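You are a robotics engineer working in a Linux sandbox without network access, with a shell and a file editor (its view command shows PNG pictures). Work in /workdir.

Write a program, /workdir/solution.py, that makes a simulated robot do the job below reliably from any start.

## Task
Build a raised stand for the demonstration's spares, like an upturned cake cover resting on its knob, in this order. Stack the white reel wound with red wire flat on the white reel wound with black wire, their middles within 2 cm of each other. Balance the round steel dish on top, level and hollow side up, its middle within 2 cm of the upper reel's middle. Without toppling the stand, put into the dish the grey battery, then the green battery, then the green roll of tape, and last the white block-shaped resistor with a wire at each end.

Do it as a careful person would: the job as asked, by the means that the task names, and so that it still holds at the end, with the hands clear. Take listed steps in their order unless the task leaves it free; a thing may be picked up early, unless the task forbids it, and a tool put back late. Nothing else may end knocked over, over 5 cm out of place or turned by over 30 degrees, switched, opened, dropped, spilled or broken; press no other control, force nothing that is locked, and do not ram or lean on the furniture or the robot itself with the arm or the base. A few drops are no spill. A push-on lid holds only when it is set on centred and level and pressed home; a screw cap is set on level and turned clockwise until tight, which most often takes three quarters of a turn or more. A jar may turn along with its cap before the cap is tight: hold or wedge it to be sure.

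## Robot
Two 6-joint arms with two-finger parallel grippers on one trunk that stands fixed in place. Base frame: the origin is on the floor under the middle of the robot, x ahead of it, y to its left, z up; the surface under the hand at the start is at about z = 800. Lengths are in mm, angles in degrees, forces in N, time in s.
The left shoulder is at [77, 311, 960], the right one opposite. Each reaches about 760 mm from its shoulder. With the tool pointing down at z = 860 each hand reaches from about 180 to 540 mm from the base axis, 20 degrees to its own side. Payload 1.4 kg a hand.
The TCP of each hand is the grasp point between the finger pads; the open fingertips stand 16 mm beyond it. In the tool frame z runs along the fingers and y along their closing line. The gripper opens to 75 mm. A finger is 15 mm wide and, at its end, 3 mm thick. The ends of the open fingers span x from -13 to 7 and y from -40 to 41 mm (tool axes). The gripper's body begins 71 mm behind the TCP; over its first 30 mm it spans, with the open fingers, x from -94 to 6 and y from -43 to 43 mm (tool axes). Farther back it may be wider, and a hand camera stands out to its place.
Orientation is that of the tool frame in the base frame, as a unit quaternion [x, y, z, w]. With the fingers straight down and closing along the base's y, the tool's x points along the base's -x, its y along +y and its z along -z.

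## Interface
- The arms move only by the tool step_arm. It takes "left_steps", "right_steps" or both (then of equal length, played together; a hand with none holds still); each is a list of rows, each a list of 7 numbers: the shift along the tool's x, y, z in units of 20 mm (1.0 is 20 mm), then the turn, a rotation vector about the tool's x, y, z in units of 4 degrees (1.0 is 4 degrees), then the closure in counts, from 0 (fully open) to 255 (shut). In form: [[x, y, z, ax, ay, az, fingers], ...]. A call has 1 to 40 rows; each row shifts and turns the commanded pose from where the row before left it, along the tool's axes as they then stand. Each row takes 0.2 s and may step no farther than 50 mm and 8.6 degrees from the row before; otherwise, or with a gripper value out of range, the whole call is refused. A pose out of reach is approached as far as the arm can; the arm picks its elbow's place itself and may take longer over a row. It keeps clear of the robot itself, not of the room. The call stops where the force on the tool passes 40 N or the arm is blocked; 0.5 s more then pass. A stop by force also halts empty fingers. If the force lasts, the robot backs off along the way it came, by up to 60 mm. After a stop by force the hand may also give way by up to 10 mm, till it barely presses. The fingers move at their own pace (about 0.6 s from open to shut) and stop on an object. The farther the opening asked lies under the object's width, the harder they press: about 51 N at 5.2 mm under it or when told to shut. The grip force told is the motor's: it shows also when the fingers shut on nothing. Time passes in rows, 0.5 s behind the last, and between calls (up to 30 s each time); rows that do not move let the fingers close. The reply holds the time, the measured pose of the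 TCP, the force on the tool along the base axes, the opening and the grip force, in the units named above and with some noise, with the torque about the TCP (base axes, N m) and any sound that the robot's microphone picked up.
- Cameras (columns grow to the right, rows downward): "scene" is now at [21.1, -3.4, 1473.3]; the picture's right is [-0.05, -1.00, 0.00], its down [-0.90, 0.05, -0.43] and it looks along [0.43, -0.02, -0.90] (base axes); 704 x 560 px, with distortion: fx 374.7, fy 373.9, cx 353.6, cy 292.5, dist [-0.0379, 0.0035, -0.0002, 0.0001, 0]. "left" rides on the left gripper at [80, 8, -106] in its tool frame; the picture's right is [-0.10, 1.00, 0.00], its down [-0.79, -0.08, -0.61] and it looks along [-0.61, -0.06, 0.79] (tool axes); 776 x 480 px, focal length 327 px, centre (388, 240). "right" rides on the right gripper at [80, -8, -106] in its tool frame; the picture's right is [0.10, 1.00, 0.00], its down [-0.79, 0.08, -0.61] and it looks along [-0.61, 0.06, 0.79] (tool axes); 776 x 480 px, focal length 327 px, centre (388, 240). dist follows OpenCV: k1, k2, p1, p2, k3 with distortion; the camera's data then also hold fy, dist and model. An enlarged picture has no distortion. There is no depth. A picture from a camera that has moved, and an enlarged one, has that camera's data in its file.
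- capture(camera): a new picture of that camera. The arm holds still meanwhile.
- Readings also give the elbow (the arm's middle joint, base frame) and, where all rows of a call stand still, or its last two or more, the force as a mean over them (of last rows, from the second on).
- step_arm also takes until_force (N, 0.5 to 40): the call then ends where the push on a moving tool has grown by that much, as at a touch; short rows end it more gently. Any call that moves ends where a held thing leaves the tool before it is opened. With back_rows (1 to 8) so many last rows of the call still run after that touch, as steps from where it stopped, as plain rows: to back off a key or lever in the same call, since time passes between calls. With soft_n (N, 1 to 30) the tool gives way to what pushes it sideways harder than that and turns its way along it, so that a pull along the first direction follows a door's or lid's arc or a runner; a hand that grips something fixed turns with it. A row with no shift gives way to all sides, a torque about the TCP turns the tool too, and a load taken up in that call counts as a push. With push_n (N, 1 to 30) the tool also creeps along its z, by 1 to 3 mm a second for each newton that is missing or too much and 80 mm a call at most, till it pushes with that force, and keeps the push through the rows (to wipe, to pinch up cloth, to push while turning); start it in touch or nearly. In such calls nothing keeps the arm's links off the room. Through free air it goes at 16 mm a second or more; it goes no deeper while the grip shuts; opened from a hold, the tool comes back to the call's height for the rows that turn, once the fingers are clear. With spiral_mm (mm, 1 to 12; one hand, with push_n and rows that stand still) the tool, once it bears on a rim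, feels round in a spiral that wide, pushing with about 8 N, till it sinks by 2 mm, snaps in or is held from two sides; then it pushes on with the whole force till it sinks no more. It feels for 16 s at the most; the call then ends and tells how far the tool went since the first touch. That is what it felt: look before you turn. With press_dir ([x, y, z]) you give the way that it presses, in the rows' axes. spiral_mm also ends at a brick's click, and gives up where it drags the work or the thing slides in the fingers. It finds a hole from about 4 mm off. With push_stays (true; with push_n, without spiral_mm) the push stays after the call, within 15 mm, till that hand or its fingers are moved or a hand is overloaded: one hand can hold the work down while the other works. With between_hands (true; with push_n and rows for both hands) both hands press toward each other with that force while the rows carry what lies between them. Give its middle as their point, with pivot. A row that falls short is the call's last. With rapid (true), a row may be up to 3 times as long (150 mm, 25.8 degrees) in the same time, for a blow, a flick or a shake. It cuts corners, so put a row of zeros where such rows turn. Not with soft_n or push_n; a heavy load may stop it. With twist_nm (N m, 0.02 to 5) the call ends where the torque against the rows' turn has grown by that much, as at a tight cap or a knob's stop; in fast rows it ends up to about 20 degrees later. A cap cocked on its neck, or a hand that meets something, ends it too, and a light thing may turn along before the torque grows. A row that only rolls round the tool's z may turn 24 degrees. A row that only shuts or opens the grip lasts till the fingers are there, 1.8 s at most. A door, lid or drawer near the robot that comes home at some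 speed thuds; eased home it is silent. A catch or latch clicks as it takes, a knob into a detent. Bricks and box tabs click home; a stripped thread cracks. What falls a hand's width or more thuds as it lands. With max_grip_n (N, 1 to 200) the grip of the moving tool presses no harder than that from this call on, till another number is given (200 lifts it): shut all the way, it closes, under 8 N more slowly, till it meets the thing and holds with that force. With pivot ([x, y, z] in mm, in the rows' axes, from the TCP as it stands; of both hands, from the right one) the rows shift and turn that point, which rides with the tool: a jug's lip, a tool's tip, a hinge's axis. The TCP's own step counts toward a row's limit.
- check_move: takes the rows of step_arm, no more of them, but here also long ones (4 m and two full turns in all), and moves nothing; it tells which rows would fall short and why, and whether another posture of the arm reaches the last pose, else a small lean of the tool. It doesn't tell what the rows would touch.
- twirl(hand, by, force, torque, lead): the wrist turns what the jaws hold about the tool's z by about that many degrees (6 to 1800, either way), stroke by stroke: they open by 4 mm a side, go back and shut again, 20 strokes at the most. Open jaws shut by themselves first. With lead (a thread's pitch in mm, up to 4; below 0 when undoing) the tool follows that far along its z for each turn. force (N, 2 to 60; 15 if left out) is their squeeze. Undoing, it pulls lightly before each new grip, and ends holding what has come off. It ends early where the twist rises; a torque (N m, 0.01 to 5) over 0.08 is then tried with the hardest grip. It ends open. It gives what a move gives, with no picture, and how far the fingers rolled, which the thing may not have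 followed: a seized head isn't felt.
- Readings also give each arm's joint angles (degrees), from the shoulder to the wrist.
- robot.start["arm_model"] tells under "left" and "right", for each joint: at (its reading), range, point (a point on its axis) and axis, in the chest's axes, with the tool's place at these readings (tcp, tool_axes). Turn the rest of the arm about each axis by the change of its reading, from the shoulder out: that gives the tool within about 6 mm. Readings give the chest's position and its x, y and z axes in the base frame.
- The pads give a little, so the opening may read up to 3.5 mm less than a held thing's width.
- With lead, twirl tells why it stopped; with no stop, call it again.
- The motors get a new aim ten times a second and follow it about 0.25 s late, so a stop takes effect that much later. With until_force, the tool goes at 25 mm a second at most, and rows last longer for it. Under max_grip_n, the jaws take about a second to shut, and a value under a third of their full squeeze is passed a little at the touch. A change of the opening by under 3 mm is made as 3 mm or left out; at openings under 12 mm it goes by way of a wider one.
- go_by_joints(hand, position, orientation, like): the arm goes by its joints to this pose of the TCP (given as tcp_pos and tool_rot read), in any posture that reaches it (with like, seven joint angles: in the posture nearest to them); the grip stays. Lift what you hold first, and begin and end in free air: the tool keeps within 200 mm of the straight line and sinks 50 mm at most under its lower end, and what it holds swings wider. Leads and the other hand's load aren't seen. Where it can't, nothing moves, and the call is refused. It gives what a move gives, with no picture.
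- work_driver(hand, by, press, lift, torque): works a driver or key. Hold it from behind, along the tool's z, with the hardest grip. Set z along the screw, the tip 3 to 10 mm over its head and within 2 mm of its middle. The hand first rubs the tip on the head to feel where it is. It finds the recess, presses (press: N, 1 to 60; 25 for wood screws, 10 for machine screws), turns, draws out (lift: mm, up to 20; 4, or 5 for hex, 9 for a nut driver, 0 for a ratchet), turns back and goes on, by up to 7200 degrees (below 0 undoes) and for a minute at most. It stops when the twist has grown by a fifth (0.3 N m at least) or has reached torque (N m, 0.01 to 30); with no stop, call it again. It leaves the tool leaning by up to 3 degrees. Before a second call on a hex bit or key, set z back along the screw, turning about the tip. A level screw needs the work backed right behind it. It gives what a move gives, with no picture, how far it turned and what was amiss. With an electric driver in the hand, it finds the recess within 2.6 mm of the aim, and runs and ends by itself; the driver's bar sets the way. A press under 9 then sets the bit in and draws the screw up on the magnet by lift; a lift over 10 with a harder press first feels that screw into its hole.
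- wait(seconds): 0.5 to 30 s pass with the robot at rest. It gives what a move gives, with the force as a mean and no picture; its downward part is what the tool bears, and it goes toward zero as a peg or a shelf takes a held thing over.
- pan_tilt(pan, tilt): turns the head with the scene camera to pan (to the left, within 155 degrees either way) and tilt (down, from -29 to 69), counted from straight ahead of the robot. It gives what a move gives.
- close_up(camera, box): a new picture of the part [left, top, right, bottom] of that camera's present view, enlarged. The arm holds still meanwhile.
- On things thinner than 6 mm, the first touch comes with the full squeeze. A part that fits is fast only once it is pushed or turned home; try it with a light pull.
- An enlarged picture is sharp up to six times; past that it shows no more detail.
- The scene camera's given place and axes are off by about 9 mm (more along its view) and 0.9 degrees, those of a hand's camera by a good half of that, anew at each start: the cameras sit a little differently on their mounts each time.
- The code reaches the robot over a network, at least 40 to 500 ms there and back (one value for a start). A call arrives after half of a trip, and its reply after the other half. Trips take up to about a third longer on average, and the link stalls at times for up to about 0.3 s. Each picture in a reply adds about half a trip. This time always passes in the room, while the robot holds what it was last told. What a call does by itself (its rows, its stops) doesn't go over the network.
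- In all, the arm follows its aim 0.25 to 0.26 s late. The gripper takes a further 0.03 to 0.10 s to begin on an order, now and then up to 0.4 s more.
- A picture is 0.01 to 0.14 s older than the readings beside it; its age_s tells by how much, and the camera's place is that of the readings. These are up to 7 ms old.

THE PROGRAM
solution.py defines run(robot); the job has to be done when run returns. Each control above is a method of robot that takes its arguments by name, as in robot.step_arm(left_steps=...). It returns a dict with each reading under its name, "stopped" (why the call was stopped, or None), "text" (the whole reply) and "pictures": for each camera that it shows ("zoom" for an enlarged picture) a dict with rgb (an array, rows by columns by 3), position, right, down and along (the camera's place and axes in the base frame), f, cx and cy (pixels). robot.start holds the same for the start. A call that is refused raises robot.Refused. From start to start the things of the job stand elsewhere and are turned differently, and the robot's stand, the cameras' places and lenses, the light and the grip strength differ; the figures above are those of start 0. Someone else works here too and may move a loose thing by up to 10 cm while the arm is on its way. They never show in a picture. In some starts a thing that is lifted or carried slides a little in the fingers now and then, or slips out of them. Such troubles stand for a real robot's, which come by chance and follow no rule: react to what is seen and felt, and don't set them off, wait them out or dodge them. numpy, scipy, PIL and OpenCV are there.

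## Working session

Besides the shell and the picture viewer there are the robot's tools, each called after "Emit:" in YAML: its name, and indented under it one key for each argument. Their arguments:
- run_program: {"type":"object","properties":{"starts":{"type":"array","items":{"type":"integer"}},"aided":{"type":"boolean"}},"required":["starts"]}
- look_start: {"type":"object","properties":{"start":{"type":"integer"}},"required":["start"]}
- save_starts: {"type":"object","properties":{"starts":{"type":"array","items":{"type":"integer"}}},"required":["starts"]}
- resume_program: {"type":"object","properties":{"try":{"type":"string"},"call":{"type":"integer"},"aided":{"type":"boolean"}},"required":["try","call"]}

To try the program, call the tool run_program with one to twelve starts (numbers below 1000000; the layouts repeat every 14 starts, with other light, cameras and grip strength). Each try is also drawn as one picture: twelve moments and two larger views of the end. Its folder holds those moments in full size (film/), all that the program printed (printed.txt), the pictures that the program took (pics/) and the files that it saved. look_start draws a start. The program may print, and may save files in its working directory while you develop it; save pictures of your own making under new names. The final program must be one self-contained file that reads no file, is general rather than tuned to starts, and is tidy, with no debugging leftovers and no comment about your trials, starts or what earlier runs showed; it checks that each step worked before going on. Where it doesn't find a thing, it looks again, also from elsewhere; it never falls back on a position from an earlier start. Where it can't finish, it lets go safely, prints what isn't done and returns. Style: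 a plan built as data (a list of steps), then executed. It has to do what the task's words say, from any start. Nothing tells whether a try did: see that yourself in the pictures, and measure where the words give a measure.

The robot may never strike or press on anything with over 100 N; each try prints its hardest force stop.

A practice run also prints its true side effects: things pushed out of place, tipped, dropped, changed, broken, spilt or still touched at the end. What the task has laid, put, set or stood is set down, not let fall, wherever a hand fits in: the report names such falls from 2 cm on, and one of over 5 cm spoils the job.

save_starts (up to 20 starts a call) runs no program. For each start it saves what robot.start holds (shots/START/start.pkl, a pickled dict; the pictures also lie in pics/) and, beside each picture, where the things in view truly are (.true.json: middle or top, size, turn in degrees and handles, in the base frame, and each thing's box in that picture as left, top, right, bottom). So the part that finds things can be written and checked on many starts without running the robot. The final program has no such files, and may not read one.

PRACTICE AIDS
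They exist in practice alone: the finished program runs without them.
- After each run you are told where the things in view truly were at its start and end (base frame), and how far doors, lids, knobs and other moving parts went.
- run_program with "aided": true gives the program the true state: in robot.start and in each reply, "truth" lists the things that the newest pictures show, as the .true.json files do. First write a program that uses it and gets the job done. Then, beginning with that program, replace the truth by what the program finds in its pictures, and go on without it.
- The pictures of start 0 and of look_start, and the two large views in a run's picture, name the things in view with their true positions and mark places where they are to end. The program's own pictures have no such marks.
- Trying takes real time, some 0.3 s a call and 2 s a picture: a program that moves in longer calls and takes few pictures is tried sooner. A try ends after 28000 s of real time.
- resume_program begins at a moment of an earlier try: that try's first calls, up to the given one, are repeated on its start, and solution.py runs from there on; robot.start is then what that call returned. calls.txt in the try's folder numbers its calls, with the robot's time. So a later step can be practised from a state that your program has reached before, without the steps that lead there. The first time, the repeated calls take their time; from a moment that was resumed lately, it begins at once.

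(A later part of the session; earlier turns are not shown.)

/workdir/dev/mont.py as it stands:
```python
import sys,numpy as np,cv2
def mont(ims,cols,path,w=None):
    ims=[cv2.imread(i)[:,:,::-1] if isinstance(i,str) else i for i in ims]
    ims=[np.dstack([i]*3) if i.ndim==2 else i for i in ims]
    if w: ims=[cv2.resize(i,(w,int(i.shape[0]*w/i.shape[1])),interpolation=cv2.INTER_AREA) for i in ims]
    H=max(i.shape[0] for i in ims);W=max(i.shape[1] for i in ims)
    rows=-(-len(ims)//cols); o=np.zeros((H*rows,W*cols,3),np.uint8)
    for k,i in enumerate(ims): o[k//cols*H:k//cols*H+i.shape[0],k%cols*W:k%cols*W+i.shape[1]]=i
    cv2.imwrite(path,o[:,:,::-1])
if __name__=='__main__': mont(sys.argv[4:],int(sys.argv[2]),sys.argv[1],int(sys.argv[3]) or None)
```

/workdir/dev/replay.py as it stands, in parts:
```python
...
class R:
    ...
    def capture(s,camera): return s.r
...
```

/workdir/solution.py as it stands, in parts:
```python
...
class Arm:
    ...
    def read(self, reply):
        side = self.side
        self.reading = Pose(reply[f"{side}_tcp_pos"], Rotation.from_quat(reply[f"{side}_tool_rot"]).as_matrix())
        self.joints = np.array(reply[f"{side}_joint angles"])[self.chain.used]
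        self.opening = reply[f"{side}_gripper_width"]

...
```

```bash
cd /workdir && ls runs/012_start11 runs/012_start11/film; cat dev/lib.py | head -60; cat > /tmp/a.py <<'E'
from lib import *
import pickle
L=pickle.load(open('runs/012_start11/log.pkl','rb'))
n=0
for k,a,r in L:
    if k in('state','map'): continue
    n+=1
    if 200<=n<=228:
        tr={t['name'][:9]:(t['centre'],t['yaw']) for t in r.get('truth') or [] if t['name'][:5] in('steel','black','red r')}
        print(n,k,r.get('t'),r.get('right_tcp_pos'),r.get('right_ft_force'),r.get('right_elbow'),tr)
E
./py /tmp/a.py
```

```text
runs/012_start11:
calls.txt
film
film.png
log.pkl
pics
printed.txt
solution.py
start.pkl

runs/012_start11/film:
00_0s.png
01_27s.png
02_63s.png
03_88s.png
04_116s.png
05_147s.png
06_210s.png
07_264s.png
08_335s.png
09_415s.png
10_575s.png
11_641s.png
import sys,glob,types,pickle,numpy as np,cv2
sys.path.insert(0,'/workdir/dev')
from mont import mont
np.set_printoptions(precision=2,suppress=True,linewidth=200)
src=''.join(open(f).read() for f in sorted(glob.glob('/workdir/src/*.py')))
S=types.ModuleType('S'); sys.modules['S']=S; open('/tmp/built.py','w').write(src); exec(compile(src,'/tmp/built.py','exec'),S.__dict__)
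NAMES={'red reel':'red reel of hook-up wire','black reel':'black reel of hook-up wire','dish':'steel parts dish','tape':'insulating tape','grey battery':'grey penlight cell','green battery':'green penlight cell','resistor':'cement power resistor'}
def true_poses(tr):
    T={t['name']:t for t in tr}
    return {n:S.Pose([*T[m]['centre'][:2],T[m]['foot_top_z'][0]],S.turn([0,0,T[m]['yaw']])) for n,m in NAMES.items() if m in T}
def draw(view,bodies,im=None):
    im=np.clip(255*(view.rgb/255.)**.7,0,255).astype(np.uint8) if im is None else im
    im[view.clear==0]//=2
    for b in bodies:
        for o in b.outlines:
            pts,e,n,vis,hit=view.edges(o,b.pose,2); px=view.project(pts)
            for p,q,v,h in zip(px,e,vis,hit):
                if v: cv2.circle(im,(int(p[0]*16),int(p[1]*16)),16,(0,255,0) if h and np.linalg.norm(p-q)<1.5 else (255,0,0),-1,cv2.LINE_AA,4)
    return im
import json,os
from PIL import Image
def load_run(run):
    """log entries with the rgb put back into the pictures"""
    L=pickle.load(open(f'{run}/log.pkl','rb'))
    files=[f for f in sorted(glob.glob(f'{run}/pics/*.png')) if not os.path.basename(f).startswith('000_')]
    metas=[(f,json.load(open(f[:-4]+'.json'))) for f in files]
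    k=0
    for i,(c,a,r) in enumerate(L):
        if c in('capture','close_up'):
            for cam,p in r['pictures'].items():
                while not metas[k][0].endswith(cam+'.png'): k+=1
                p['file']=metas[k][0]; p['rgb']=np.array(Image.open(metas[k][0]).convert('RGB')); k+=1
    return L
def last_reading(L,i):
    while 't' not in L[i][2] or 'left_tcp_pos' not in L[i][2]: i-=1
    return L[i][2]
class Dummy:
    def __init__(s,start): s.start=start
200 close_up None None None None {'red reel ': ([391.0, 0.0, 836.0], 177.0), 'black ree': ([388.0, 3.0, 812.0], 2.0), 'steel par': ([392.0, 0.0, 869.0], 175.0)}
201 close_up None None None None {'red reel ': ([391.0, 0.0, 836.0], 177.0), 'black ree': ([388.0, 3.0, 812.0], 2.0), 'steel par': ([392.0, 0.0, 869.0], 175.0)}
202 close_up None None None None {'red reel ': ([391.0, 0.0, 836.0], 177.0), 'black ree': ([388.0, 3.0, 812.0], 2.0), 'steel par': ([392.0, 0.0, 869.0], 175.0)}
203 close_up None None None None {'red reel ': ([391.0, 0.0, 836.0], 177.0), 'black ree': ([388.0, 3.0, 812.0], 2.0), 'steel par': ([392.0, 0.0, 869.0], 175.0)}
204 close_up None None None None {'red reel ': ([391.0, 0.0, 836.0], 177.0), 'black ree': ([388.0, 3.0, 812.0], 2.0), 'steel par': ([392.0, 0.0, 869.0], 175.0)}
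205 step_arm 292.5 [534.4, -77.4, 879.2] [4.6, 1.1, 2.0] [271.9, -221.0, 1125.0] {'red reel ': ([391.0, 0.0, 836.0], 177.0), 'black ree': ([388.0, 3.0, 812.0], 2.0), 'steel par': ([392.0, 0.0, 869.0], 175.0)}
206 capture None None None None {'red reel ': ([391.0, 0.0, 836.0], 177.0), 'black ree': ([388.0, 3.0, 812.0], 2.0), 'steel par': ([392.0, 0.0, 869.0], 175.0)}
207 step_arm 295.1 [535.7, -65.1, 845.1] [0.2, -0.7, 1.7] [278.1, -214.0, 1114.0] {'red reel ': ([391.0, 0.0, 836.0], 177.0), 'black ree': ([388.0, 3.0, 812.0], 2.0), 'steel par': ([392.0, 0.0, 869.0], 175.0)}
208 step_arm 296.3 [533.8, -64.0, 835.4] [-3.4, -1.4, 0.5] [281.1, -212.0, 1108.9] {'red reel ': ([391.0, 0.0, 836.0], 177.0), 'black ree': ([388.0, 3.0, 812.0], 2.0), 'steel par': ([392.0, 0.0, 869.0], 175.0)}
209 step_arm 297.5 [536.4, -63.2, 837.9] [-5.7, -2.5, 0.5] [281.8, -212.0, 1107.0] {'red reel ': ([391.0, 0.0, 836.0], 177.0), 'black ree': ([388.0, 3.0, 812.0], 2.0), 'steel par': ([392.0, 0.0, 869.0], 175.0)}
210 capture None None None None {'red reel ': ([391.0, 0.0, 836.0], 177.0), 'black ree': ([388.0, 3.0, 812.0], 2.0), 'steel par': ([392.0, 0.0, 869.0], 175.0)}
211 step_arm 299.8 [539.3, -61.6, 825.6] [1.1, -0.4, 2.5] [282.9, -212.1, 1107.1] {'red reel ': ([391.0, 0.0, 836.0], 177.0), 'black ree': ([388.0, 3.0, 812.0], 2.0), 'steel par': ([392.0, 0.0, 869.0], 175.0)}
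212 step_arm 301.0 [535.6, -61.6, 814.4] [-1.9, -1.1, 1.7] [285.0, -210.1, 1102.9] {'red reel ': ([391.0, 0.0, 836.0], 177.0), 'black ree': ([388.0, 3.0, 812.0], 2.0), 'steel par': ([392.0, 0.0, 869.0], 175.0)}
213 step_arm 302.2 [535.8, -61.6, 814.4] [-6.5, -2.5, -0.4] [284.9, -210.1, 1102.1] {'red reel ': ([391.0, 0.0, 836.0], 177.0), 'black ree': ([388.0, 3.0, 812.0], 2.0), 'steel par': ([392.0, 0.0, 869.0], 175.0)}
214 step_arm 303.4 [536.8, -61.6, 814.9] [-5.1, -2.0, -0.2] [286.2, -210.0, 1100.9] {'red reel ': ([391.0, 0.0, 836.0], 177.0), 'black ree': ([388.0, 3.0, 812.0], 2.0), 'steel par': ([392.0, 0.0, 869.0], 175.0)}
215 step_arm 304.6 [537.2, -62.5, 815.5] [-5.0, -1.5, 0.0] [286.2, -210.0, 1100.9] {'red reel ': ([391.0, 0.0, 836.0], 177.0), 'black ree': ([388.0, 3.0, 812.0], 2.0), 'steel par': ([392.0, 0.0, 869.0], 175.0)}
216 step_arm 305.8 [537.5, -61.5, 814.4] [2.4, 1.4, 0.3] [285.0, -210.0, 1101.8] {'red reel ': ([391.0, 0.0, 836.0], 177.0), 'black ree': ([388.0, 3.0, 812.0], 2.0), 'steel par': ([392.0, 0.0, 869.0], 175.0)}
217 capture None None None None {'red reel ': ([391.0, 0.0, 836.0], 177.0), 'black ree': ([388.0, 3.0, 812.0], 2.0), 'steel par': ([392.0, 0.0, 869.0], 175.0)}
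218 step_arm 307.7 [536.6, -62.4, 812.9] [3.3, 1.2, 0.2] [284.8, -210.0, 1103.0] {'red reel ': ([391.0, 0.0, 836.0], 177.0), 'black ree': ([388.0, 3.0, 812.0], 2.0), 'steel par': ([392.0, 0.0, 869.0], 175.0)}
219 step_arm 309.7 [536.3, -62.7, 812.8] [2.6, 1.3, 0.0] [285.1, -210.0, 1101.9] {'red reel ': ([391.0, 0.0, 836.0], 177.0), 'black ree': ([388.0, 3.0, 812.0], 2.0), 'steel par': ([392.0, 0.0, 869.0], 175.0)}
220 step_arm 311.5 [531.6, -65.2, 832.8] [1.8, -0.2, -1.7] [282.8, -211.0, 1104.9] {'red reel ': ([391.0, 0.0, 836.0], 177.0), 'black ree': ([388.0, 3.0, 812.0], 2.0), 'steel par': ([392.0, 0.0, 869.0], 175.0)}
221 capture None None None None {'red reel ': ([391.0, 0.0, 836.0], 177.0), 'black ree': ([388.0, 3.0, 812.0], 2.0), 'steel par': ([392.0, 0.0, 869.0], 175.0)}
222 step_arm 317.1 [416.2, -5.7, 954.3] [-3.5, -4.3, -2.7] [169.9, -195.9, 1189.1] {'red reel ': ([372.0, 13.0, 836.0], -180.0), 'black ree': ([370.0, 15.0, 812.0], 5.0), 'steel par': ([374.0, 13.0, 869.0], 178.0)}
223 capture None None None None {'red reel ': ([372.0, 13.0, 836.0], -180.0), 'black ree': ([370.0, 15.0, 812.0], 5.0), 'steel par': ([374.0, 13.0, 869.0], 178.0)}
224 step_arm 319.3 [414.0, -8.9, 969.1] [-0.6, -0.9, -0.8] [169.9, -195.9, 1189.1] {'red reel ': ([372.0, 13.0, 836.0], -180.0), 'black ree': ([370.0, 15.0, 812.0], 5.0), 'steel par': ([374.0, 13.0, 869.0], 178.0)}
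225 step_arm 324.2 [534.7, -64.8, 863.0] [-0.3, 0.2, 1.8] [274.1, -217.1, 1120.8] {'red reel ': ([372.0, 13.0, 836.0], -180.0), 'black ree': ([370.0, 15.0, 812.0], 5.0), 'steel par': ([374.0, 13.0, 869.0], 178.0)}
226 capture None None None None {'red reel ': ([372.0, 13.0, 836.0], -180.0), 'black ree': ([370.0, 15.0, 812.0], 5.0), 'steel par': ([374.0, 13.0, 869.0], 178.0)}
227 step_arm 326.3 [535.8, -63.9, 841.2] [4.6, 1.4, 1.8] [277.0, -215.0, 1115.9] {'red reel ': ([372.0, 13.0, 836.0], -180.0), 'black ree': ([370.0, 15.0, 812.0], 5.0), 'steel par': ([374.0, 13.0, 869.0], 178.0)}
228 step_arm 327.6 [535.4, -63.6, 838.2] [-0.7, 0.2, 0.7] [276.9, -215.0, 1115.1] {'red reel ': ([372.0, 13.0, 836.0], -180.0), 'black ree': ([370.0, 15.0, 812.0], 5.0), 'steel par': ([374.0, 13.0, 869.0], 178.0)}
```

```bash
cd /workdir && cat > /tmp/a.py <<'E'
from lib import *
import pickle
L=pickle.load(open('runs/012_start11/log.pkl','rb'))
n=0
for k,a,r in L:
    if k in('state','map'): continue
    n+=1
    if n==222: rows=a['right_steps']; print(np.array(rows))
open('solution.py','w').write(f'''
ROWS={rows!r}
def run(robot):
    for k in range(0,len(ROWS),1):
        r=robot.step_arm(right_steps=ROWS[k:k+1])
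        r2=robot.capture(camera="scene")
        print(k,r['right_tcp_pos'],r['right_ft_force'],[(t['name'][:5],t['centre'],t['tilt']) for t in r2['truth'] if t['name'][:5] in('steel','insul')])
''')
E
./py /tmp/a.py; sed -n 218,226p runs/012_start11/calls.txt
```

```text
[[ -0.16   0.08  -0.36  -0.03   0.02   0.02 255.  ]
 [ -0.33   0.15  -0.73  -0.06   0.05   0.03 255.  ]
 [ -0.32   0.16  -0.73  -0.06   0.05   0.03 255.  ]
 [ -0.32   0.16  -0.73  -0.06   0.05   0.03 255.  ]
 [ -0.32   0.16  -0.73  -0.06   0.05   0.03 255.  ]
 [ -0.16   0.08  -0.36  -0.03   0.02   0.02 255.  ]
 [ -0.07   0.24  -0.     0.38  -0.05   0.49 255.  ]
 [ -0.12   0.48  -0.01   0.76  -0.1    0.99 255.  ]
 [ -0.08   0.48  -0.04   0.76  -0.08   0.99 255.  ]
 [ -0.05   0.48  -0.06   0.76  -0.07   0.99 255.  ]
 [ -0.02   0.48  -0.09   0.76  -0.05   0.99 255.  ]
 [  0.01   0.48  -0.11   0.76  -0.04   0.99 255.  ]
 [  0.05   0.47  -0.14   0.76  -0.02   0.99 255.  ]
 [  0.08   0.46  -0.16   0.76  -0.01   0.99 255.  ]
 [  0.11   0.44  -0.19   0.76   0.01   0.99 255.  ]
 [  0.14   0.42  -0.21   0.76   0.03   0.99 255.  ]
 [  0.17   0.4   -0.23   0.76   0.04   0.99 255.  ]
 [  0.2    0.37  -0.25   0.76   0.06   0.99 255.  ]
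 [  0.22   0.35  -0.27   0.76   0.07   0.99 255.  ]
 [  0.12   0.16  -0.14   0.38   0.04   0.49 255.  ]
 [  0.     0.     0.     0.     0.     0.   255.  ]]
218 307.7 s step_arm
219 309.7 s step_arm
220 311.5 s step_arm
221 311.8 s capture
222 317.1 s step_arm
223 317.5 s capture
224 319.3 s step_arm
225 324.2 s step_arm
226 324.5 s capture
```

Emit:
resume_program:
  try: "012_start11"
  call: 221
  aided: true

```text
start 11: the program ran to its end; ended at 344 s after 42 calls; force stops 0; side effects: insulating tape is still touched; picture: runs/013_start11/film.png
truly, at the start (base frame, mm): red reel of hook-up wire middle [427.0, 309.0, 812.0], turned -129.0 degrees; black reel of hook-up wire middle [388.0, 3.0, 812.0], turned 2.0 degrees; steel parts dish middle [404.0, 134.0, 821.0], turned -169.0 degrees; grey penlight cell middle [476.0, -353.0, 807.0], turned 107.0 degrees; green penlight cell middle [333.0, -252.0, 807.0], turned -59.0 degrees; insulating tape middle [532.0, -52.0, 809.0], turned -158.0 degrees; cement power resistor middle [349.0, -134.0, 804.0], turned 41.0 degrees; calculator plus key middle [591.0, -210.0, 816.0], slid to -0.0 (shut 0.0, open 2.0); calculator equals key middle [591.0, -187.0, 816.0], slid to -0.0 (shut 0.0, open 2.0); calculator minus key middle [614.0, -210.0, 816.0], slid to -0.0 (shut 0.0, open 2.0); calculator zero key middle [591.0, -164.0, 816.0], slid to -0.0 (shut 0.0, open 2.0); calculator three key middle [614.0, -187.0, 816.0], slid to -0.0 (shut 0.0, open 2.0); calculator clear key middle [591.0, -141.0, 816.0], slid to -0.0 (shut 0.0, open 2.0); calculator times key middle [636.0, -210.0, 816.0], slid to -0.0 (shut 0.0, open 2.0); calculator two key middle [614.0, -164.0, 816.0], slid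 to -0.0 (shut 0.0, open 2.0); calculator six key middle [636.0, -187.0, 816.0], slid to -0.0 (shut 0.0, open 2.0)
truly, at the end (base frame, mm): red reel of hook-up wire middle [391.0, 0.0, 836.0], turned 177.0 degrees; black reel of hook-up wire middle [388.0, 3.0, 812.0], turned 2.0 degrees; steel parts dish middle [392.0, 0.0, 869.0], turned 175.0 degrees; grey penlight cell middle [348.0, 18.0, 869.0], turned -113.0 degrees; green penlight cell middle [380.0, 14.0, 869.0], turned 69.0 degrees; insulating tape middle [416.0, 11.0, 948.0], turned 143.0 degrees; cement power resistor middle [349.0, -134.0, 804.0], turned 41.0 degrees; calculator clear key middle [591.0, -141.0, 816.0], slid to -0.0 (shut 0.0, open 2.0); calculator zero key middle [591.0, -164.0, 816.0], slid to -0.0 (shut 0.0, open 2.0); calculator one key middle [614.0, -141.0, 816.0], slid to -0.0 (shut 0.0, open 2.0); ballpoint pen middle [658.0, 66.0, 811.0], turned -167.0 degrees; red lead alligator clip middle [638.0, 123.0, 803.0], turned -104.0 degrees; calculator equals key middle [591.0, -187.0, 816.0], slid to -0.0 (shut 0.0, open 2.0); calculator two key middle [614.0, -164.0, 816.0], slid to -0.0 (shut 0.0, open 2.0); calculator four key middle [636.0, -141.0, 816.0], slid to -0.0 (shut 0.0, open 2.0); calculator three key middle [614.0, -187.0, 816.0], slid to -0.0 (shut 0.0, open 2.0)
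truly, parts that move: calculator plus key slides from 0 (shut) to 2 (open) mm: -0 at the start, -0 to -0 on the way, -0 at the end; calculator equals key slides from 0 (shut) to 2 (open) mm: -0 at the start, -0 to -0 on the way, -0 at the end; calculator minus key slides from 0 (shut) to 2 (open) mm: -0 at the start, -0 to -0 on the way, -0 at the end; calculator zero key slides from 0 (shut) to 2 (open) mm: -0 at the start, -0 to -0 on the way, -0 at the end; calculator three key slides from 0 (shut) to 2 (open) mm: -0 at the start, -0 to -0 on the way, -0 at the end; calculator clear key slides from 0 (shut) to 2 (open) mm: -0 at the start, -0 to -0 on the way, -0 at the end; calculator times key slides from 0 (shut) to 2 (open) mm: -0 at the start, -0 to -0 on the way, -0 at the end; calculator two key slides from 0 (shut) to 2 (open) mm: -0 at the start, -0 to -0 on the way, -0 at the end
0 [529.9, -65.7, 840.4] [1.1, 0.3, -2.5] [('steel', [392.0, 0.0, 869.0], 0), ('insul', [525.0, -55.0, 835.0], 2)]
1 [528.8, -66.6, 855.9] [2.1, 0.6, -1.1] [('steel', [392.0, 0.0, 869.0], 0), ('insul', [524.0, -54.0, 847.0], 3)]
2 [526.7, -67.0, 872.5] [-5.9, -2.6, -3.0] [('steel', [392.0, 0.0, 869.0], 0), ('insul', [522.0, -55.0, 864.0], 4)]
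3 [524.9, -67.6, 889.0] [-3.2, -1.6, -3.0] [('steel', [392.0, 0.0, 869.0], 0), ('insul', [520.0, -56.0, 881.0], 4)]
4 [524.8, -68.0, 910.6] [13.8, 3.9, 2.4] [('steel', [392.0, 0.0, 869.0], 0), ('insul', [517.0, -57.0, 899.0], 4)]
5 [521.6, -70.5, 912.4] [-1.0, -0.5, -3.1] [('steel', [392.0, 0.0, 869.0], 0), ('insul', [514.0, -59.0, 902.0], 5)]
6 [521.5, -67.6, 923.4] [4.1, 1.8, -0.1] [('steel', [392.0, 0.0, 869.0], 0), ('insul', [511.0, -58.0, 909.0], 4)]
7 [509.9, -62.8, 918.3] [1.7, 0.1, -0.9] [('steel', [392.0, 0.0, 869.0], 0), ('insul', [505.0, -50.0, 909.0], 4)]
8 [503.4, -57.6, 923.1] [10.7, 3.3, 1.6] [('steel', [392.0, 0.0, 869.0], 0), ('insul', [502.0, -44.0, 917.0], 3)]
9 [494.0, -52.0, 924.8] [5.7, 1.8, 0.3] [('steel', [392.0, 0.0, 869.0], 0), ('insul', [493.0, -37.0, 920.0], 3)]
10 [486.5, -47.8, 927.1] [4.6, 1.5, 0.6] [('steel', [392.0, 0.0, 869.0], 0), ('insul', [486.0, -33.0, 923.0], 2)]
11 [477.8, -42.7, 930.2] [5.5, 2.7, -0.4] [('steel', [392.0, 0.0, 869.0], 0), ('insul', [478.0, -27.0, 926.0], 2)]
12 [470.4, -38.0, 932.4] [8.4, 4.7, 1.0] [('steel', [392.0, 0.0, 869.0], 0), ('insul', [471.0, -22.0, 929.0], 2)]
13 [463.0, -32.8, 935.3] [9.2, 5.0, 2.0] [('steel', [392.0, 0.0, 869.0], 0), ('insul', [463.0, -17.0, 931.0], 2)]
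14 [454.5, -26.8, 937.0] [-0.5, -0.7, -0.7] [('steel', [392.0, 0.0, 869.0], 0), ('insul', [455.0, -11.0, 933.0], 2)]
15 [446.9, -21.2, 938.7] [6.6, 4.9, 0.9] [('steel', [392.0, 0.0, 869.0], 0), ('insul', [447.0, -5.0, 935.0], 2)]
16 [436.9, -18.1, 938.6] [0.6, -0.1, -3.1] [('steel', [392.0, 0.0, 869.0], 0), ('insul', [437.0, -2.0, 934.0], 3)]
17 [428.2, -13.2, 944.5] [-0.2, -1.2, -2.0] [('steel', [392.0, 0.0, 869.0], 0), ('insul', [428.0, 3.0, 939.0], 2)]
18 [420.3, -8.3, 952.4] [1.0, -0.9, -0.9] [('steel', [392.0, 0.0, 869.0], 0), ('insul', [420.0, 8.0, 946.0], 2)]
19 [416.2, -5.5, 954.4] [-1.9, -3.7, -0.9] [('steel', [392.0, 0.0, 869.0], 0), ('insul', [416.0, 10.0, 948.0], 2)]
20 [416.2, -5.5, 954.5] [-2.6, -4.2, -2.0] [('steel', [392.0, 0.0, 869.0], 0), ('insul', [416.0, 11.0, 948.0], 2)]
```

```bash
cd /workdir && python3 - <<'E'
s=open('solution.py').read()
rows=s.split('\n')[1]
open('solution.py','w').write(rows+'''
def run(robot):
    for part in (ROWS[:9],ROWS[9:]):
        r=robot.step_arm(right_steps=part)
        r2=robot.capture(camera="scene")
        print(r['text'],[(t['name'][:5],t['centre'],t['tilt']) for t in r2['truth'] if t['name'][:5] in('steel','insul')])
''')
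E
```

```text
(no output)
```

Emit:
resume_program:
  try: "012_start11"
  call: 221
  aided: true

```text
start 11: the program ran to its end; ended at 319 s after 4 calls; force stops 0; side effects: insulating tape is still touched; picture: runs/014_start11/film.png
truly, at the start (base frame, mm): red reel of hook-up wire middle [427.0, 309.0, 812.0], turned -129.0 degrees; black reel of hook-up wire middle [388.0, 3.0, 812.0], turned 2.0 degrees; steel parts dish middle [404.0, 134.0, 821.0], turned -169.0 degrees; grey penlight cell middle [476.0, -353.0, 807.0], turned 107.0 degrees; green penlight cell middle [333.0, -252.0, 807.0], turned -59.0 degrees; insulating tape middle [532.0, -52.0, 809.0], turned -158.0 degrees; cement power resistor middle [349.0, -134.0, 804.0], turned 41.0 degrees; calculator plus key middle [591.0, -210.0, 816.0], slid to -0.0 (shut 0.0, open 2.0); calculator equals key middle [591.0, -187.0, 816.0], slid to -0.0 (shut 0.0, open 2.0); calculator minus key middle [614.0, -210.0, 816.0], slid to -0.0 (shut 0.0, open 2.0); calculator zero key middle [591.0, -164.0, 816.0], slid to -0.0 (shut 0.0, open 2.0); calculator three key middle [614.0, -187.0, 816.0], slid to -0.0 (shut 0.0, open 2.0); calculator clear key middle [591.0, -141.0, 816.0], slid to -0.0 (shut 0.0, open 2.0); calculator times key middle [636.0, -210.0, 816.0], slid to -0.0 (shut 0.0, open 2.0); calculator two key middle [614.0, -164.0, 816.0], slid to -0.0 (shut 0.0, open 2.0); calculator six key middle [636.0, -187.0, 816.0], slid to -0.0 (shut 0.0, open 2.0)
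truly, at the end (base frame, mm): steel parts dish middle [392.0, 0.0, 869.0], turned 175.0 degrees; grey penlight cell middle [348.0, 18.0, 869.0], turned -113.0 degrees; green penlight cell middle [380.0, 14.0, 869.0], turned 69.0 degrees; insulating tape middle [414.0, 10.0, 952.0], turned 139.0 degrees; cement power resistor middle [349.0, -134.0, 804.0], turned 41.0 degrees; calculator clear key middle [591.0, -141.0, 816.0], slid to -0.0 (shut 0.0, open 2.0); calculator zero key middle [591.0, -164.0, 816.0], slid to -0.0 (shut 0.0, open 2.0); calculator one key middle [614.0, -141.0, 816.0], slid to -0.0 (shut 0.0, open 2.0); red lead alligator clip middle [638.0, 123.0, 803.0], turned -104.0 degrees; calculator equals key middle [591.0, -187.0, 816.0], slid to -0.0 (shut 0.0, open 2.0); calculator two key middle [614.0, -164.0, 816.0], slid to -0.0 (shut 0.0, open 2.0); calculator four key middle [636.0, -141.0, 816.0], slid to -0.0 (shut 0.0, open 2.0); calculator three key middle [614.0, -187.0, 816.0], slid to -0.0 (shut 0.0, open 2.0); calculator plus key middle [591.0, -210.0, 816.0], slid to -0.0 (shut 0.0, open 2.0); calculator five key middle [636.0, -164.0, 816.0], slid to -0.0 (shut 0.0, open 2.0); calculator seven key middle [659.0, -141.0, 816.0], slid to -0.0 (shut 0.0, open 2.0)
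truly, parts that move: calculator plus key slides from 0 (shut) to 2 (open) mm: -0 at the start, -0 to -0 on the way, -0 at the end; calculator equals key slides from 0 (shut) to 2 (open) mm: -0 at the start, -0 to -0 on the way, -0 at the end; calculator minus key slides from 0 (shut) to 2 (open) mm: -0 at the start, -0 to -0 on the way, -0 at the end; calculator zero key slides from 0 (shut) to 2 (open) mm: -0 at the start, -0 to -0 on the way, -0 at the end; calculator three key slides from 0 (shut) to 2 (open) mm: -0 at the start, -0 to -0 on the way, -0 at the end; calculator clear key slides from 0 (shut) to 2 (open) mm: -0 at the start, -0 to -0 on the way, -0 at the end; calculator times key slides from 0 (shut) to 2 (open) mm: -0 at the start, -0 to -0 on the way, -0 at the end; calculator two key slides from 0 (shut) to 2 (open) mm: -0 at the start, -0 to -0 on the way, -0 at the end
t: 314.6
left_tcp_pos: [223.1, 561.2, 1005.0]
left_tool_rot: [-0.407, 0.909, 0.041, 0.087]
left_ft_force: [-0.5, -1.1, 0.0]
left_wrist_torque: [-0.03, -0.01, 0.0]
left_gripper_width: 75.1
left_grip_force: 0.1
left_joint angles: [-57.5, 7.4, 0.0, 90.0, 71.6, 88.4, -9.2]
left_elbow: [89.0, 346.0, 1222.0]
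right_tcp_pos: [504.7, -55.6, 927.1]
right_tool_rot: [-0.481, 0.838, 0.157, 0.205]
right_ft_force: [2.3, 0.9, 0.3]
right_wrist_torque: [0.05, -0.05, 0.07]
right_gripper_width: 59.9
right_grip_force: 35.5
right_joint angles: [24.9, 41.8, 0.0, 61.0, 54.2, 70.3, -30.8]
right_elbow: [238.0, -218.0, 1157.3]
right joints allow a turn about the tool's z of: [150.0, -80.0]
chest position: [0.1, 0.1, 960.0]
chest axes: [[1.0, 0.0, 0.0], [0.0, 1.0, 0.0], [0.0, 0.0, 1.0]]
head pan, tilt: [0.1, 58.1] [('steel', [392.0, 0.0, 869.0], 0), ('insul', [487.0, -50.0, 905.0], 4)]
t: 318.3
left_tcp_pos: [223.0, 561.2, 1005.0]
left_tool_rot: [-0.407, 0.909, 0.041, 0.087]
left_ft_force: [0.2, -0.4, -0.6]
left_wrist_torque: [0.03, 0.03, -0.02]
left_gripper_width: 75.1
left_grip_force: 0.1
left_joint angles: [-57.5, 7.5, 0.0, 90.0, 71.6, 88.4, -9.2]
left_elbow: [89.0, 346.0, 1222.0]
right_tcp_pos: [416.2, -5.8, 954.9]
right_tool_rot: [-0.085, 0.965, -0.011, 0.25]
right_ft_force: [-2.8, -5.5, -1.2]
right_wrist_torque: [0.01, -0.01, 0.07]
right_gripper_width: 59.9
right_grip_force: 35.2
right_joint angles: [43.5, 30.0, 0.0, 73.4, 53.9, 108.5, 29.8]
right_elbow: [170.0, -194.8, 1189.0]
right joints allow a turn about the tool's z of: [90.0, -150.0]
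chest position: [0.1, 0.1, 960.0]
chest axes: [[1.0, 0.0, 0.0], [0.0, 1.0, 0.0], [0.0, 0.0, 1.0]]
head pan, tilt: [0.1, 58.1] [('steel', [392.0, 0.0, 869.0], 0), ('insul', [414.0, 10.0, 952.0], 1)]
```

```bash
cd /workdir && python3 - <<'E'
s=open('solution.py').read()
rows=s.split('\n')[1]
open('solution.py','w').write(rows+'''
def run(robot):
    def tr(r): return [(t['name'][:5],t['centre'],t['tilt']) for t in r['truth'] if t['name'][:5] in('steel','insul')]
    robot.capture(camera="right")
    for part in (ROWS[:6],ROWS[6:9],ROWS[9:]):
        r=robot.step_arm(right_steps=part)
        print(r['t'],r['right_tcp_pos'],r['right_joint angles'],tr(r))
        for k in range(6):
            r2=robot.capture(camera="right")
            print('   ',[round(x,1) for x in r2['pictures']['right']['position']],tr(r2))
        r=robot.wait(seconds=0.5)
        print(r['t'],r['right_tcp_pos'],r['right_joint angles'],tr(r))
''')
E
```

```text
(no output)
```

Emit:
resume_program:
  try: "012_start11"
  call: 221
  aided: true

```text
start 11: the program crashed; ended at 312 s after 0 calls; force stops 0; side effects: insulating tape is still touched; picture: runs/015_start11/film.png
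truly, at the start (base frame, mm): red reel of hook-up wire middle [427.0, 309.0, 812.0], turned -129.0 degrees; black reel of hook-up wire middle [388.0, 3.0, 812.0], turned 2.0 degrees; steel parts dish middle [404.0, 134.0, 821.0], turned -169.0 degrees; grey penlight cell middle [476.0, -353.0, 807.0], turned 107.0 degrees; green penlight cell middle [333.0, -252.0, 807.0], turned -59.0 degrees; insulating tape middle [532.0, -52.0, 809.0], turned -158.0 degrees; cement power resistor middle [349.0, -134.0, 804.0], turned 41.0 degrees; calculator plus key middle [591.0, -210.0, 816.0], slid to -0.0 (shut 0.0, open 2.0); calculator equals key middle [591.0, -187.0, 816.0], slid to -0.0 (shut 0.0, open 2.0); calculator minus key middle [614.0, -210.0, 816.0], slid to -0.0 (shut 0.0, open 2.0); calculator zero key middle [591.0, -164.0, 816.0], slid to -0.0 (shut 0.0, open 2.0); calculator three key middle [614.0, -187.0, 816.0], slid to -0.0 (shut 0.0, open 2.0); calculator clear key middle [591.0, -141.0, 816.0], slid to -0.0 (shut 0.0, open 2.0); calculator times key middle [636.0, -210.0, 816.0], slid to -0.0 (shut 0.0, open 2.0); calculator two key middle [614.0, -164.0, 816.0], slid to -0.0 (shut 0.0, open 2.0); calculator six key middle [636.0, -187.0, 816.0], slid to -0.0 (shut 0.0, open 2.0)
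truly, at the end (base frame, mm): red reel of hook-up wire middle [391.0, 0.0, 836.0], turned 177.0 degrees; black reel of hook-up wire middle [388.0, 3.0, 812.0], turned 2.0 degrees; steel parts dish middle [392.0, 0.0, 869.0], turned 175.0 degrees; grey penlight cell middle [348.0, 18.0, 869.0], turned -113.0 degrees; green penlight cell middle [380.0, 14.0, 869.0], turned 69.0 degrees; insulating tape middle [527.0, -54.0, 828.0], turned -158.0 degrees; cement power resistor middle [349.0, -134.0, 804.0], turned 41.0 degrees; calculator clear key middle [591.0, -141.0, 816.0], slid to -0.0 (shut 0.0, open 2.0); calculator one key middle [614.0, -141.0, 816.0], slid to -0.0 (shut 0.0, open 2.0); calculator zero key middle [591.0, -164.0, 816.0], slid to -0.0 (shut 0.0, open 2.0); calculator four key middle [636.0, -141.0, 816.0], slid to -0.0 (shut 0.0, open 2.0); calculator three key middle [614.0, -187.0, 816.0], slid to -0.0 (shut 0.0, open 2.0); calculator plus key middle [591.0, -210.0, 816.0], slid to -0.0 (shut 0.0, open 2.0); desk calculator middle [645.0, -175.0, 807.0], turned -90.0 degrees; calculator six key middle [636.0, -187.0, 816.0], slid to -0.0 (shut 0.0, open 2.0); calculator minus key middle [614.0, -210.0, 816.0], slid to -0.0 (shut 0.0, open 2.0)
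truly, parts that move: calculator plus key slides from 0 (shut) to 2 (open) mm: -0 at the start, -0 to -0 on the way, -0 at the end; calculator equals key slides from 0 (shut) to 2 (open) mm: -0 at the start, -0 to -0 on the way, -0 at the end; calculator minus key slides from 0 (shut) to 2 (open) mm: -0 at the start, -0 to -0 on the way, -0 at the end; calculator zero key slides from 0 (shut) to 2 (open) mm: -0 at the start, -0 to -0 on the way, -0 at the end; calculator three key slides from 0 (shut) to 2 (open) mm: -0 at the start, -0 to -0 on the way, -0 at the end; calculator clear key slides from 0 (shut) to 2 (open) mm: -0 at the start, -0 to -0 on the way, -0 at the end; calculator times key slides from 0 (shut) to 2 (open) mm: -0 at the start, -0 to -0 on the way, -0 at the end; calculator two key slides from 0 (shut) to 2 (open) mm: -0 at the start, -0 to -0 on the way, -0 at the end
Traceback (most recent call last):
  File "solution.py", line 2
    def run(robot):
    ^^^
IndentationError: expected an indented block after function definition on line 1
```

```bash
cd /workdir && cat runs/015_start11/printed.txt
```

```text
Traceback (most recent call last):
  File "solution.py", line 2
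    def run(robot):
    ^^^
IndentationError: expected an indented block after function definition on line 1
```

```bash
cd /workdir && python3 - <<'E'
rows=[l for l in open('runs/014_start11/solution.py').read().split('\n') if l.startswith('ROWS')][0]
open('/tmp/rows.txt','w').write(rows)
s=open('solution.py').read().split('\n',1)[1]
open('solution.py','w').write(rows+'\n'+s)
E
head -c 300 solution.py; tail -n 12 solution.py
```

```text
ROWS=[[-0.1632316905696996, 0.07588037270829204, -0.36271876731161684, -0.027792575567387394, 0.023781021915472378, 0.016049636778357423, 255], [-0.32508774756597064, 0.15353356525301365, -0.7256822172533817, -0.05559983154256025, 0.047540028806219645, 0.0321063336785765, 255], [-0.3223303685213807,ROWS=[[-0.1632316905696996, 0.07588037270829204, -0.36271876731161684, -0.027792575567387394, 0.023781021915472378, 0.016049636778357423, 255], [-0.32508774756597064, 0.15353356525301365, -0.7256822172533817, -0.05559983154256025, 0.047540028806219645, 0.0321063336785765, 255], [-0.3223303685213807, 0.1570768740716005, -0.726153750162706, -0.05561944802777, 0.04751067045343015, 0.0321156500751359, 255], [-0.31956491087581185, 0.1606169809624646, -0.7266014952352009, -0.05563910575521009, 0.04748130566240074, 0.03212486774249635, 255], [-0.31679145953407895, 0.16415377304350898, -0.7270254394974472, -0.05565880452322483, 0.047451934738158376, 0.03213398657231875, 255], [-0.15700504980766256, 0.08384356875467631, -0.36371278537057494, -0.02783680506030383, 0.023714951731594422, 0.016070376319401773, 255], [-0.06695847150130589, 0.23615771145126133, -0.000672878090102813, 0.3791176139233888, -0.05413151041859459, 0.4922180977952716, 255], [-0.11764105380754017, 0.4764427467284378, -0.013427916568184628, 0.7583337937370879, -0.09682019465084514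, 0.9855520542307015, 255], [-0.08482036863816803, 0.4820466020730237, -0.03813129801594641, 0.7584866926703304, -0.08154430361888122, 0.9868252158435284, 255], [-0.0518088786390706, 0.4840678039071264, -0.0633373405593943, 0.7585593666931064, -0.06625417973812428, 0.9879215658504897, 255], [-0.018808666404464703, 0.48247409188830376, -0.08878289316693326, 0.7585518142859548, -0.0509522778234249, 0.9888409239641426, 255], [0.013978325282886317, 0.47726278265127464, -0.11420271499703176, 0.7584640448690939, -0.03564105464186196, 0.9895831391442571, 255], [0.04635146014447855, 0.46846081830282743, -0.13933205392859804, 0.7582960788003005, -0.020322968516351184, 0.9901480896224125, 255], [0.07811256804832852, 0.45612455759594184, -0.16390921897578323, 0.7580479473711582, -0.0050004789289602395, 0.9905356829218093, 255], [0.1090670916886836, 0.44033931156642153, -0.18767812231112657, 0.7577196928016655, 0.010323953875912667, 0.9907458558722847, 255], [0.13902521444226182, 0.4212186277255256, -0.21039076690946673, 0.7573113682332162, 0.025647869288521474, 0.9907785746205613, 255], [0.16780296361114894, 0.3989033291744818, -0.23180965633742973, 0.7568230377199887, 0.04096880673081754, 0.9906338346357476, 255], [0.19522328335513633, 0.37356031722080446, -0.2517101039457373, 0.7562547762186523, 0.056284306053458424, 0.9903116607099732, 255], [0.2211170717294067, 0.34538114821115184, -0.2698824196656858, 0.7556066695765312, 0.07159190793280022, 0.9898121069543627, 255], [0.12266208818903124, 0.1572901986655296, -0.14306697687963493, 0.3775685151043589, 0.04153359054530353, 0.4946379771694102, 255], [0.0, 0.0, 0.0, 0.0, 0.0, 0.0, 255]]
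def run(robot):
    def tr(r): return [(t['name'][:5],t['centre'],t['tilt']) for t in r['truth'] if t['name'][:5] in('steel','insul')]
    robot.capture(camera="right")
    for part in (ROWS[:6],ROWS[6:9],ROWS[9:]):
        r=robot.step_arm(right_steps=part)
        print(r['t'],r['right_tcp_pos'],r['right_joint angles'],tr(r))
        for k in range(6):
            r2=robot.capture(camera="right")
            print('   ',[round(x,1) for x in r2['pictures']['right']['position']],tr(r2))
        r=robot.wait(seconds=0.5)
        print(r['t'],r['right_tcp_pos'],r['right_joint angles'],tr(r))
```

Emit:
resume_program:
  try: "012_start11"
  call: 221
  aided: true

```text
start 11: the program ran to its end; ended at 332 s after 25 calls; force stops 0; side effects: insulating tape is still touched; picture: runs/016_start11/film.png
truly, at the start (base frame, mm): red reel of hook-up wire middle [427.0, 309.0, 812.0], turned -129.0 degrees; black reel of hook-up wire middle [388.0, 3.0, 812.0], turned 2.0 degrees; steel parts dish middle [404.0, 134.0, 821.0], turned -169.0 degrees; grey penlight cell middle [476.0, -353.0, 807.0], turned 107.0 degrees; green penlight cell middle [333.0, -252.0, 807.0], turned -59.0 degrees; insulating tape middle [532.0, -52.0, 809.0], turned -158.0 degrees; cement power resistor middle [349.0, -134.0, 804.0], turned 41.0 degrees; calculator plus key middle [591.0, -210.0, 816.0], slid to -0.0 (shut 0.0, open 2.0); calculator equals key middle [591.0, -187.0, 816.0], slid to -0.0 (shut 0.0, open 2.0); calculator minus key middle [614.0, -210.0, 816.0], slid to -0.0 (shut 0.0, open 2.0); calculator zero key middle [591.0, -164.0, 816.0], slid to -0.0 (shut 0.0, open 2.0); calculator three key middle [614.0, -187.0, 816.0], slid to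 -0.0 (shut 0.0, open 2.0); calculator clear key middle [591.0, -141.0, 816.0], slid to -0.0 (shut 0.0, open 2.0); calculator times key middle [636.0, -210.0, 816.0], slid to -0.0 (shut 0.0, open 2.0); calculator two key middle [614.0, -164.0, 816.0], slid to -0.0 (shut 0.0, open 2.0); calculator six key middle [636.0, -187.0, 816.0], slid to -0.0 (shut 0.0, open 2.0)
truly, at the end (base frame, mm): steel parts dish middle [392.0, 0.0, 869.0], turned 175.0 degrees; grey penlight cell middle [348.0, 18.0, 869.0], turned -113.0 degrees; green penlight cell middle [380.0, 14.0, 869.0], turned 69.0 degrees; insulating tape middle [414.0, 10.0, 952.0], turned 139.0 degrees; cement power resistor middle [349.0, -134.0, 804.0], turned 41.0 degrees; calculator clear key middle [591.0, -141.0, 816.0], slid to -0.0 (shut 0.0, open 2.0); calculator zero key middle [591.0, -164.0, 816.0], slid to -0.0 (shut 0.0, open 2.0); calculator one key middle [614.0, -141.0, 816.0], slid to -0.0 (shut 0.0, open 2.0); red lead alligator clip middle [638.0, 123.0, 803.0], turned -104.0 degrees; calculator equals key middle [591.0, -187.0, 816.0], slid to -0.0 (shut 0.0, open 2.0); calculator two key middle [614.0, -164.0, 816.0], slid to -0.0 (shut 0.0, open 2.0); calculator four key middle [636.0, -141.0, 816.0], slid to -0.0 (shut 0.0, open 2.0); calculator three key middle [614.0, -187.0, 816.0], slid to -0.0 (shut 0.0, open 2.0); calculator plus key middle [591.0, -210.0, 816.0], slid to -0.0 (shut 0.0, open 2.0); calculator five key middle [636.0, -164.0, 816.0], slid to -0.0 (shut 0.0, open 2.0); calculator seven key middle [659.0, -141.0, 816.0], slid to -0.0 (shut 0.0, open 2.0)
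truly, parts that move: calculator plus key slides from 0 (shut) to 2 (open) mm: -0 at the start, -0 to -0 on the way, -0 at the end; calculator equals key slides from 0 (shut) to 2 (open) mm: -0 at the start, -0 to -0 on the way, -0 at the end; calculator minus key slides from 0 (shut) to 2 (open) mm: -0 at the start, -0 to -0 on the way, -0 at the end; calculator zero key slides from 0 (shut) to 2 (open) mm: -0 at the start, -0 to -0 on the way, -0 at the end; calculator three key slides from 0 (shut) to 2 (open) mm: -0 at the start, -0 to -0 on the way, -0 at the end; calculator clear key slides from 0 (shut) to 2 (open) mm: -0 at the start, -0 to -0 on the way, -0 at the end; calculator times key slides from 0 (shut) to 2 (open) mm: -0 at the start, -0 to -0 on the way, -0 at the end; calculator two key slides from 0 (shut) to 2 (open) mm: -0 at the start, -0 to -0 on the way, -0 at the end
0, -59.0, 912.0], 2)]
    [np.float64(499.9), np.float64(-187.9), np.float64(971.2)] [('steel', [392.0, 0.0, 869.0], 0), ('insul', [516.0, -59.0, 912.0], 2)]
318.6 [523.2, -68.8, 918.6] [21.7, 54.6, 0.0, 39.3, 71.0, 64.4, -46.0] [('steel', [392.0, 0.0, 869.0], 0), ('insul', [516.0, -59.0, 912.0], 2)]
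320.0 [504.1, -56.3, 926.7] [24.9, 41.9, 0.0, 60.9, 54.6, 70.5, -30.9] [('steel', [392.0, 0.0, 869.0], 0), ('insul', [484.0, -53.0, 899.0], 5)]
    [np.float64(450.9), np.float64(-169.4), np.float64(976.5)] [('steel', [392.0, 0.0, 869.0], 0), ('insul', [486.0, -52.0, 904.0], 4)]
    [np.float64(450.2), np.float64(-169.8), np.float64(976.3)] [('steel', [392.0, 0.0, 869.0], 0), ('insul', [496.0, -47.0, 919.0], 2)]
    [np.float64(452.1), np.float64(-168.6), np.float64(978.5)] [('steel', [392.0, 0.0, 869.0], 0), ('insul', [499.0, -46.0, 922.0], 1)]
    [np.float64(452.1), np.float64(-168.6), np.float64(978.5)] [('steel', [392.0, 0.0, 869.0], 0), ('insul', [499.0, -46.0, 922.0], 1)]
    [np.float64(452.1), np.float64(-168.6), np.float64(978.5)] [('steel', [392.0, 0.0, 869.0], 0), ('insul', [499.0, -46.0, 922.0], 1)]
    [np.float64(452.1), np.float64(-168.6), np.float64(978.6)] [('steel', [392.0, 0.0, 869.0], 0), ('insul', [499.0, -46.0, 922.0], 1)]
324.2 [501.5, -57.7, 925.3] [24.9, 41.9, 0.0, 61.0, 55.2, 70.5, -30.9] [('steel', [392.0, 0.0, 869.0], 0), ('insul', [499.0, -46.0, 923.0], 1)]
327.5 [416.3, -6.0, 955.1] [43.5, 30.0, 0.0, 73.5, 53.9, 108.5, 29.7] [('steel', [392.0, 0.0, 869.0], 0), ('insul', [414.0, 10.0, 952.0], 1)]
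    [np.float64(297.5), np.float64(-29.1), np.float64(1009.8)] [('steel', [392.0, 0.0, 869.0], 0), ('insul', [414.0, 10.0, 952.0], 1)]
    [np.float64(297.5), np.float64(-29.1), np.float64(1009.8)] [('steel', [392.0, 0.0, 869.0], 0), ('insul', [414.0, 10.0, 952.0], 1)]
    [np.float64(297.5), np.float64(-29.1), np.float64(1009.8)] [('steel', [392.0, 0.0, 869.0], 0), ('insul', [414.0, 10.0, 952.0], 1)]
    [np.float64(297.5), np.float64(-29.0), np.float64(1009.8)] [('steel', [392.0, 0.0, 869.0], 0), ('insul', [414.0, 10.0, 952.0], 1)]
    [np.float64(297.5), np.float64(-29.0), np.float64(1009.8)] [('steel', [392.0, 0.0, 869.0], 0), ('insul', [414.0, 10.0, 952.0], 1)]
    [np.float64(297.5), np.float64(-29.0), np.float64(1009.8)] [('steel', [392.0, 0.0, 869.0], 0), ('insul', [414.0, 10.0, 952.0], 1)]
331.6 [416.4, -5.8, 955.2] [43.5, 30.0, 0.0, 73.4, 53.9, 108.5, 29.7] [('steel', [392.0, 0.0, 869.0], 0), ('insul', [414.0, 10.0, 952.0], 1)]
```

```bash
cd /workdir && cat /tmp/rows.txt > solution.py && cat >> solution.py <<'E'

import numpy as np
def run(robot):
    def show(tag,r):
        t=[t for t in r['truth'] if t['name'][:5]=='insul'][0]
        print(tag,r['t'],np.round(np.array(t['centre'])-r['right_tcp_pos']),t['tilt'],r['right_joint angles'],r['right_ft_force'])
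    robot.capture(camera="right")
    show('up',robot.step_arm(right_steps=ROWS[:6])); show(' ',robot.wait(seconds=1))
    R=np.array(ROWS[6:10])
    for k in (1,2,4,8):
        for sign in (1,-1):
            rows=[[*(sign*r[:6]/k),255] for r in (R if sign>0 else R[::-1]) for _ in range(k)]
            show(f'k{k} s{sign}',robot.step_arm(right_steps=[[float(x) for x in r] for r in rows]))
            show('      ',robot.wait(seconds=0.5)); show('      ',robot.wait(seconds=1))
E
```

```text
(no output)
```

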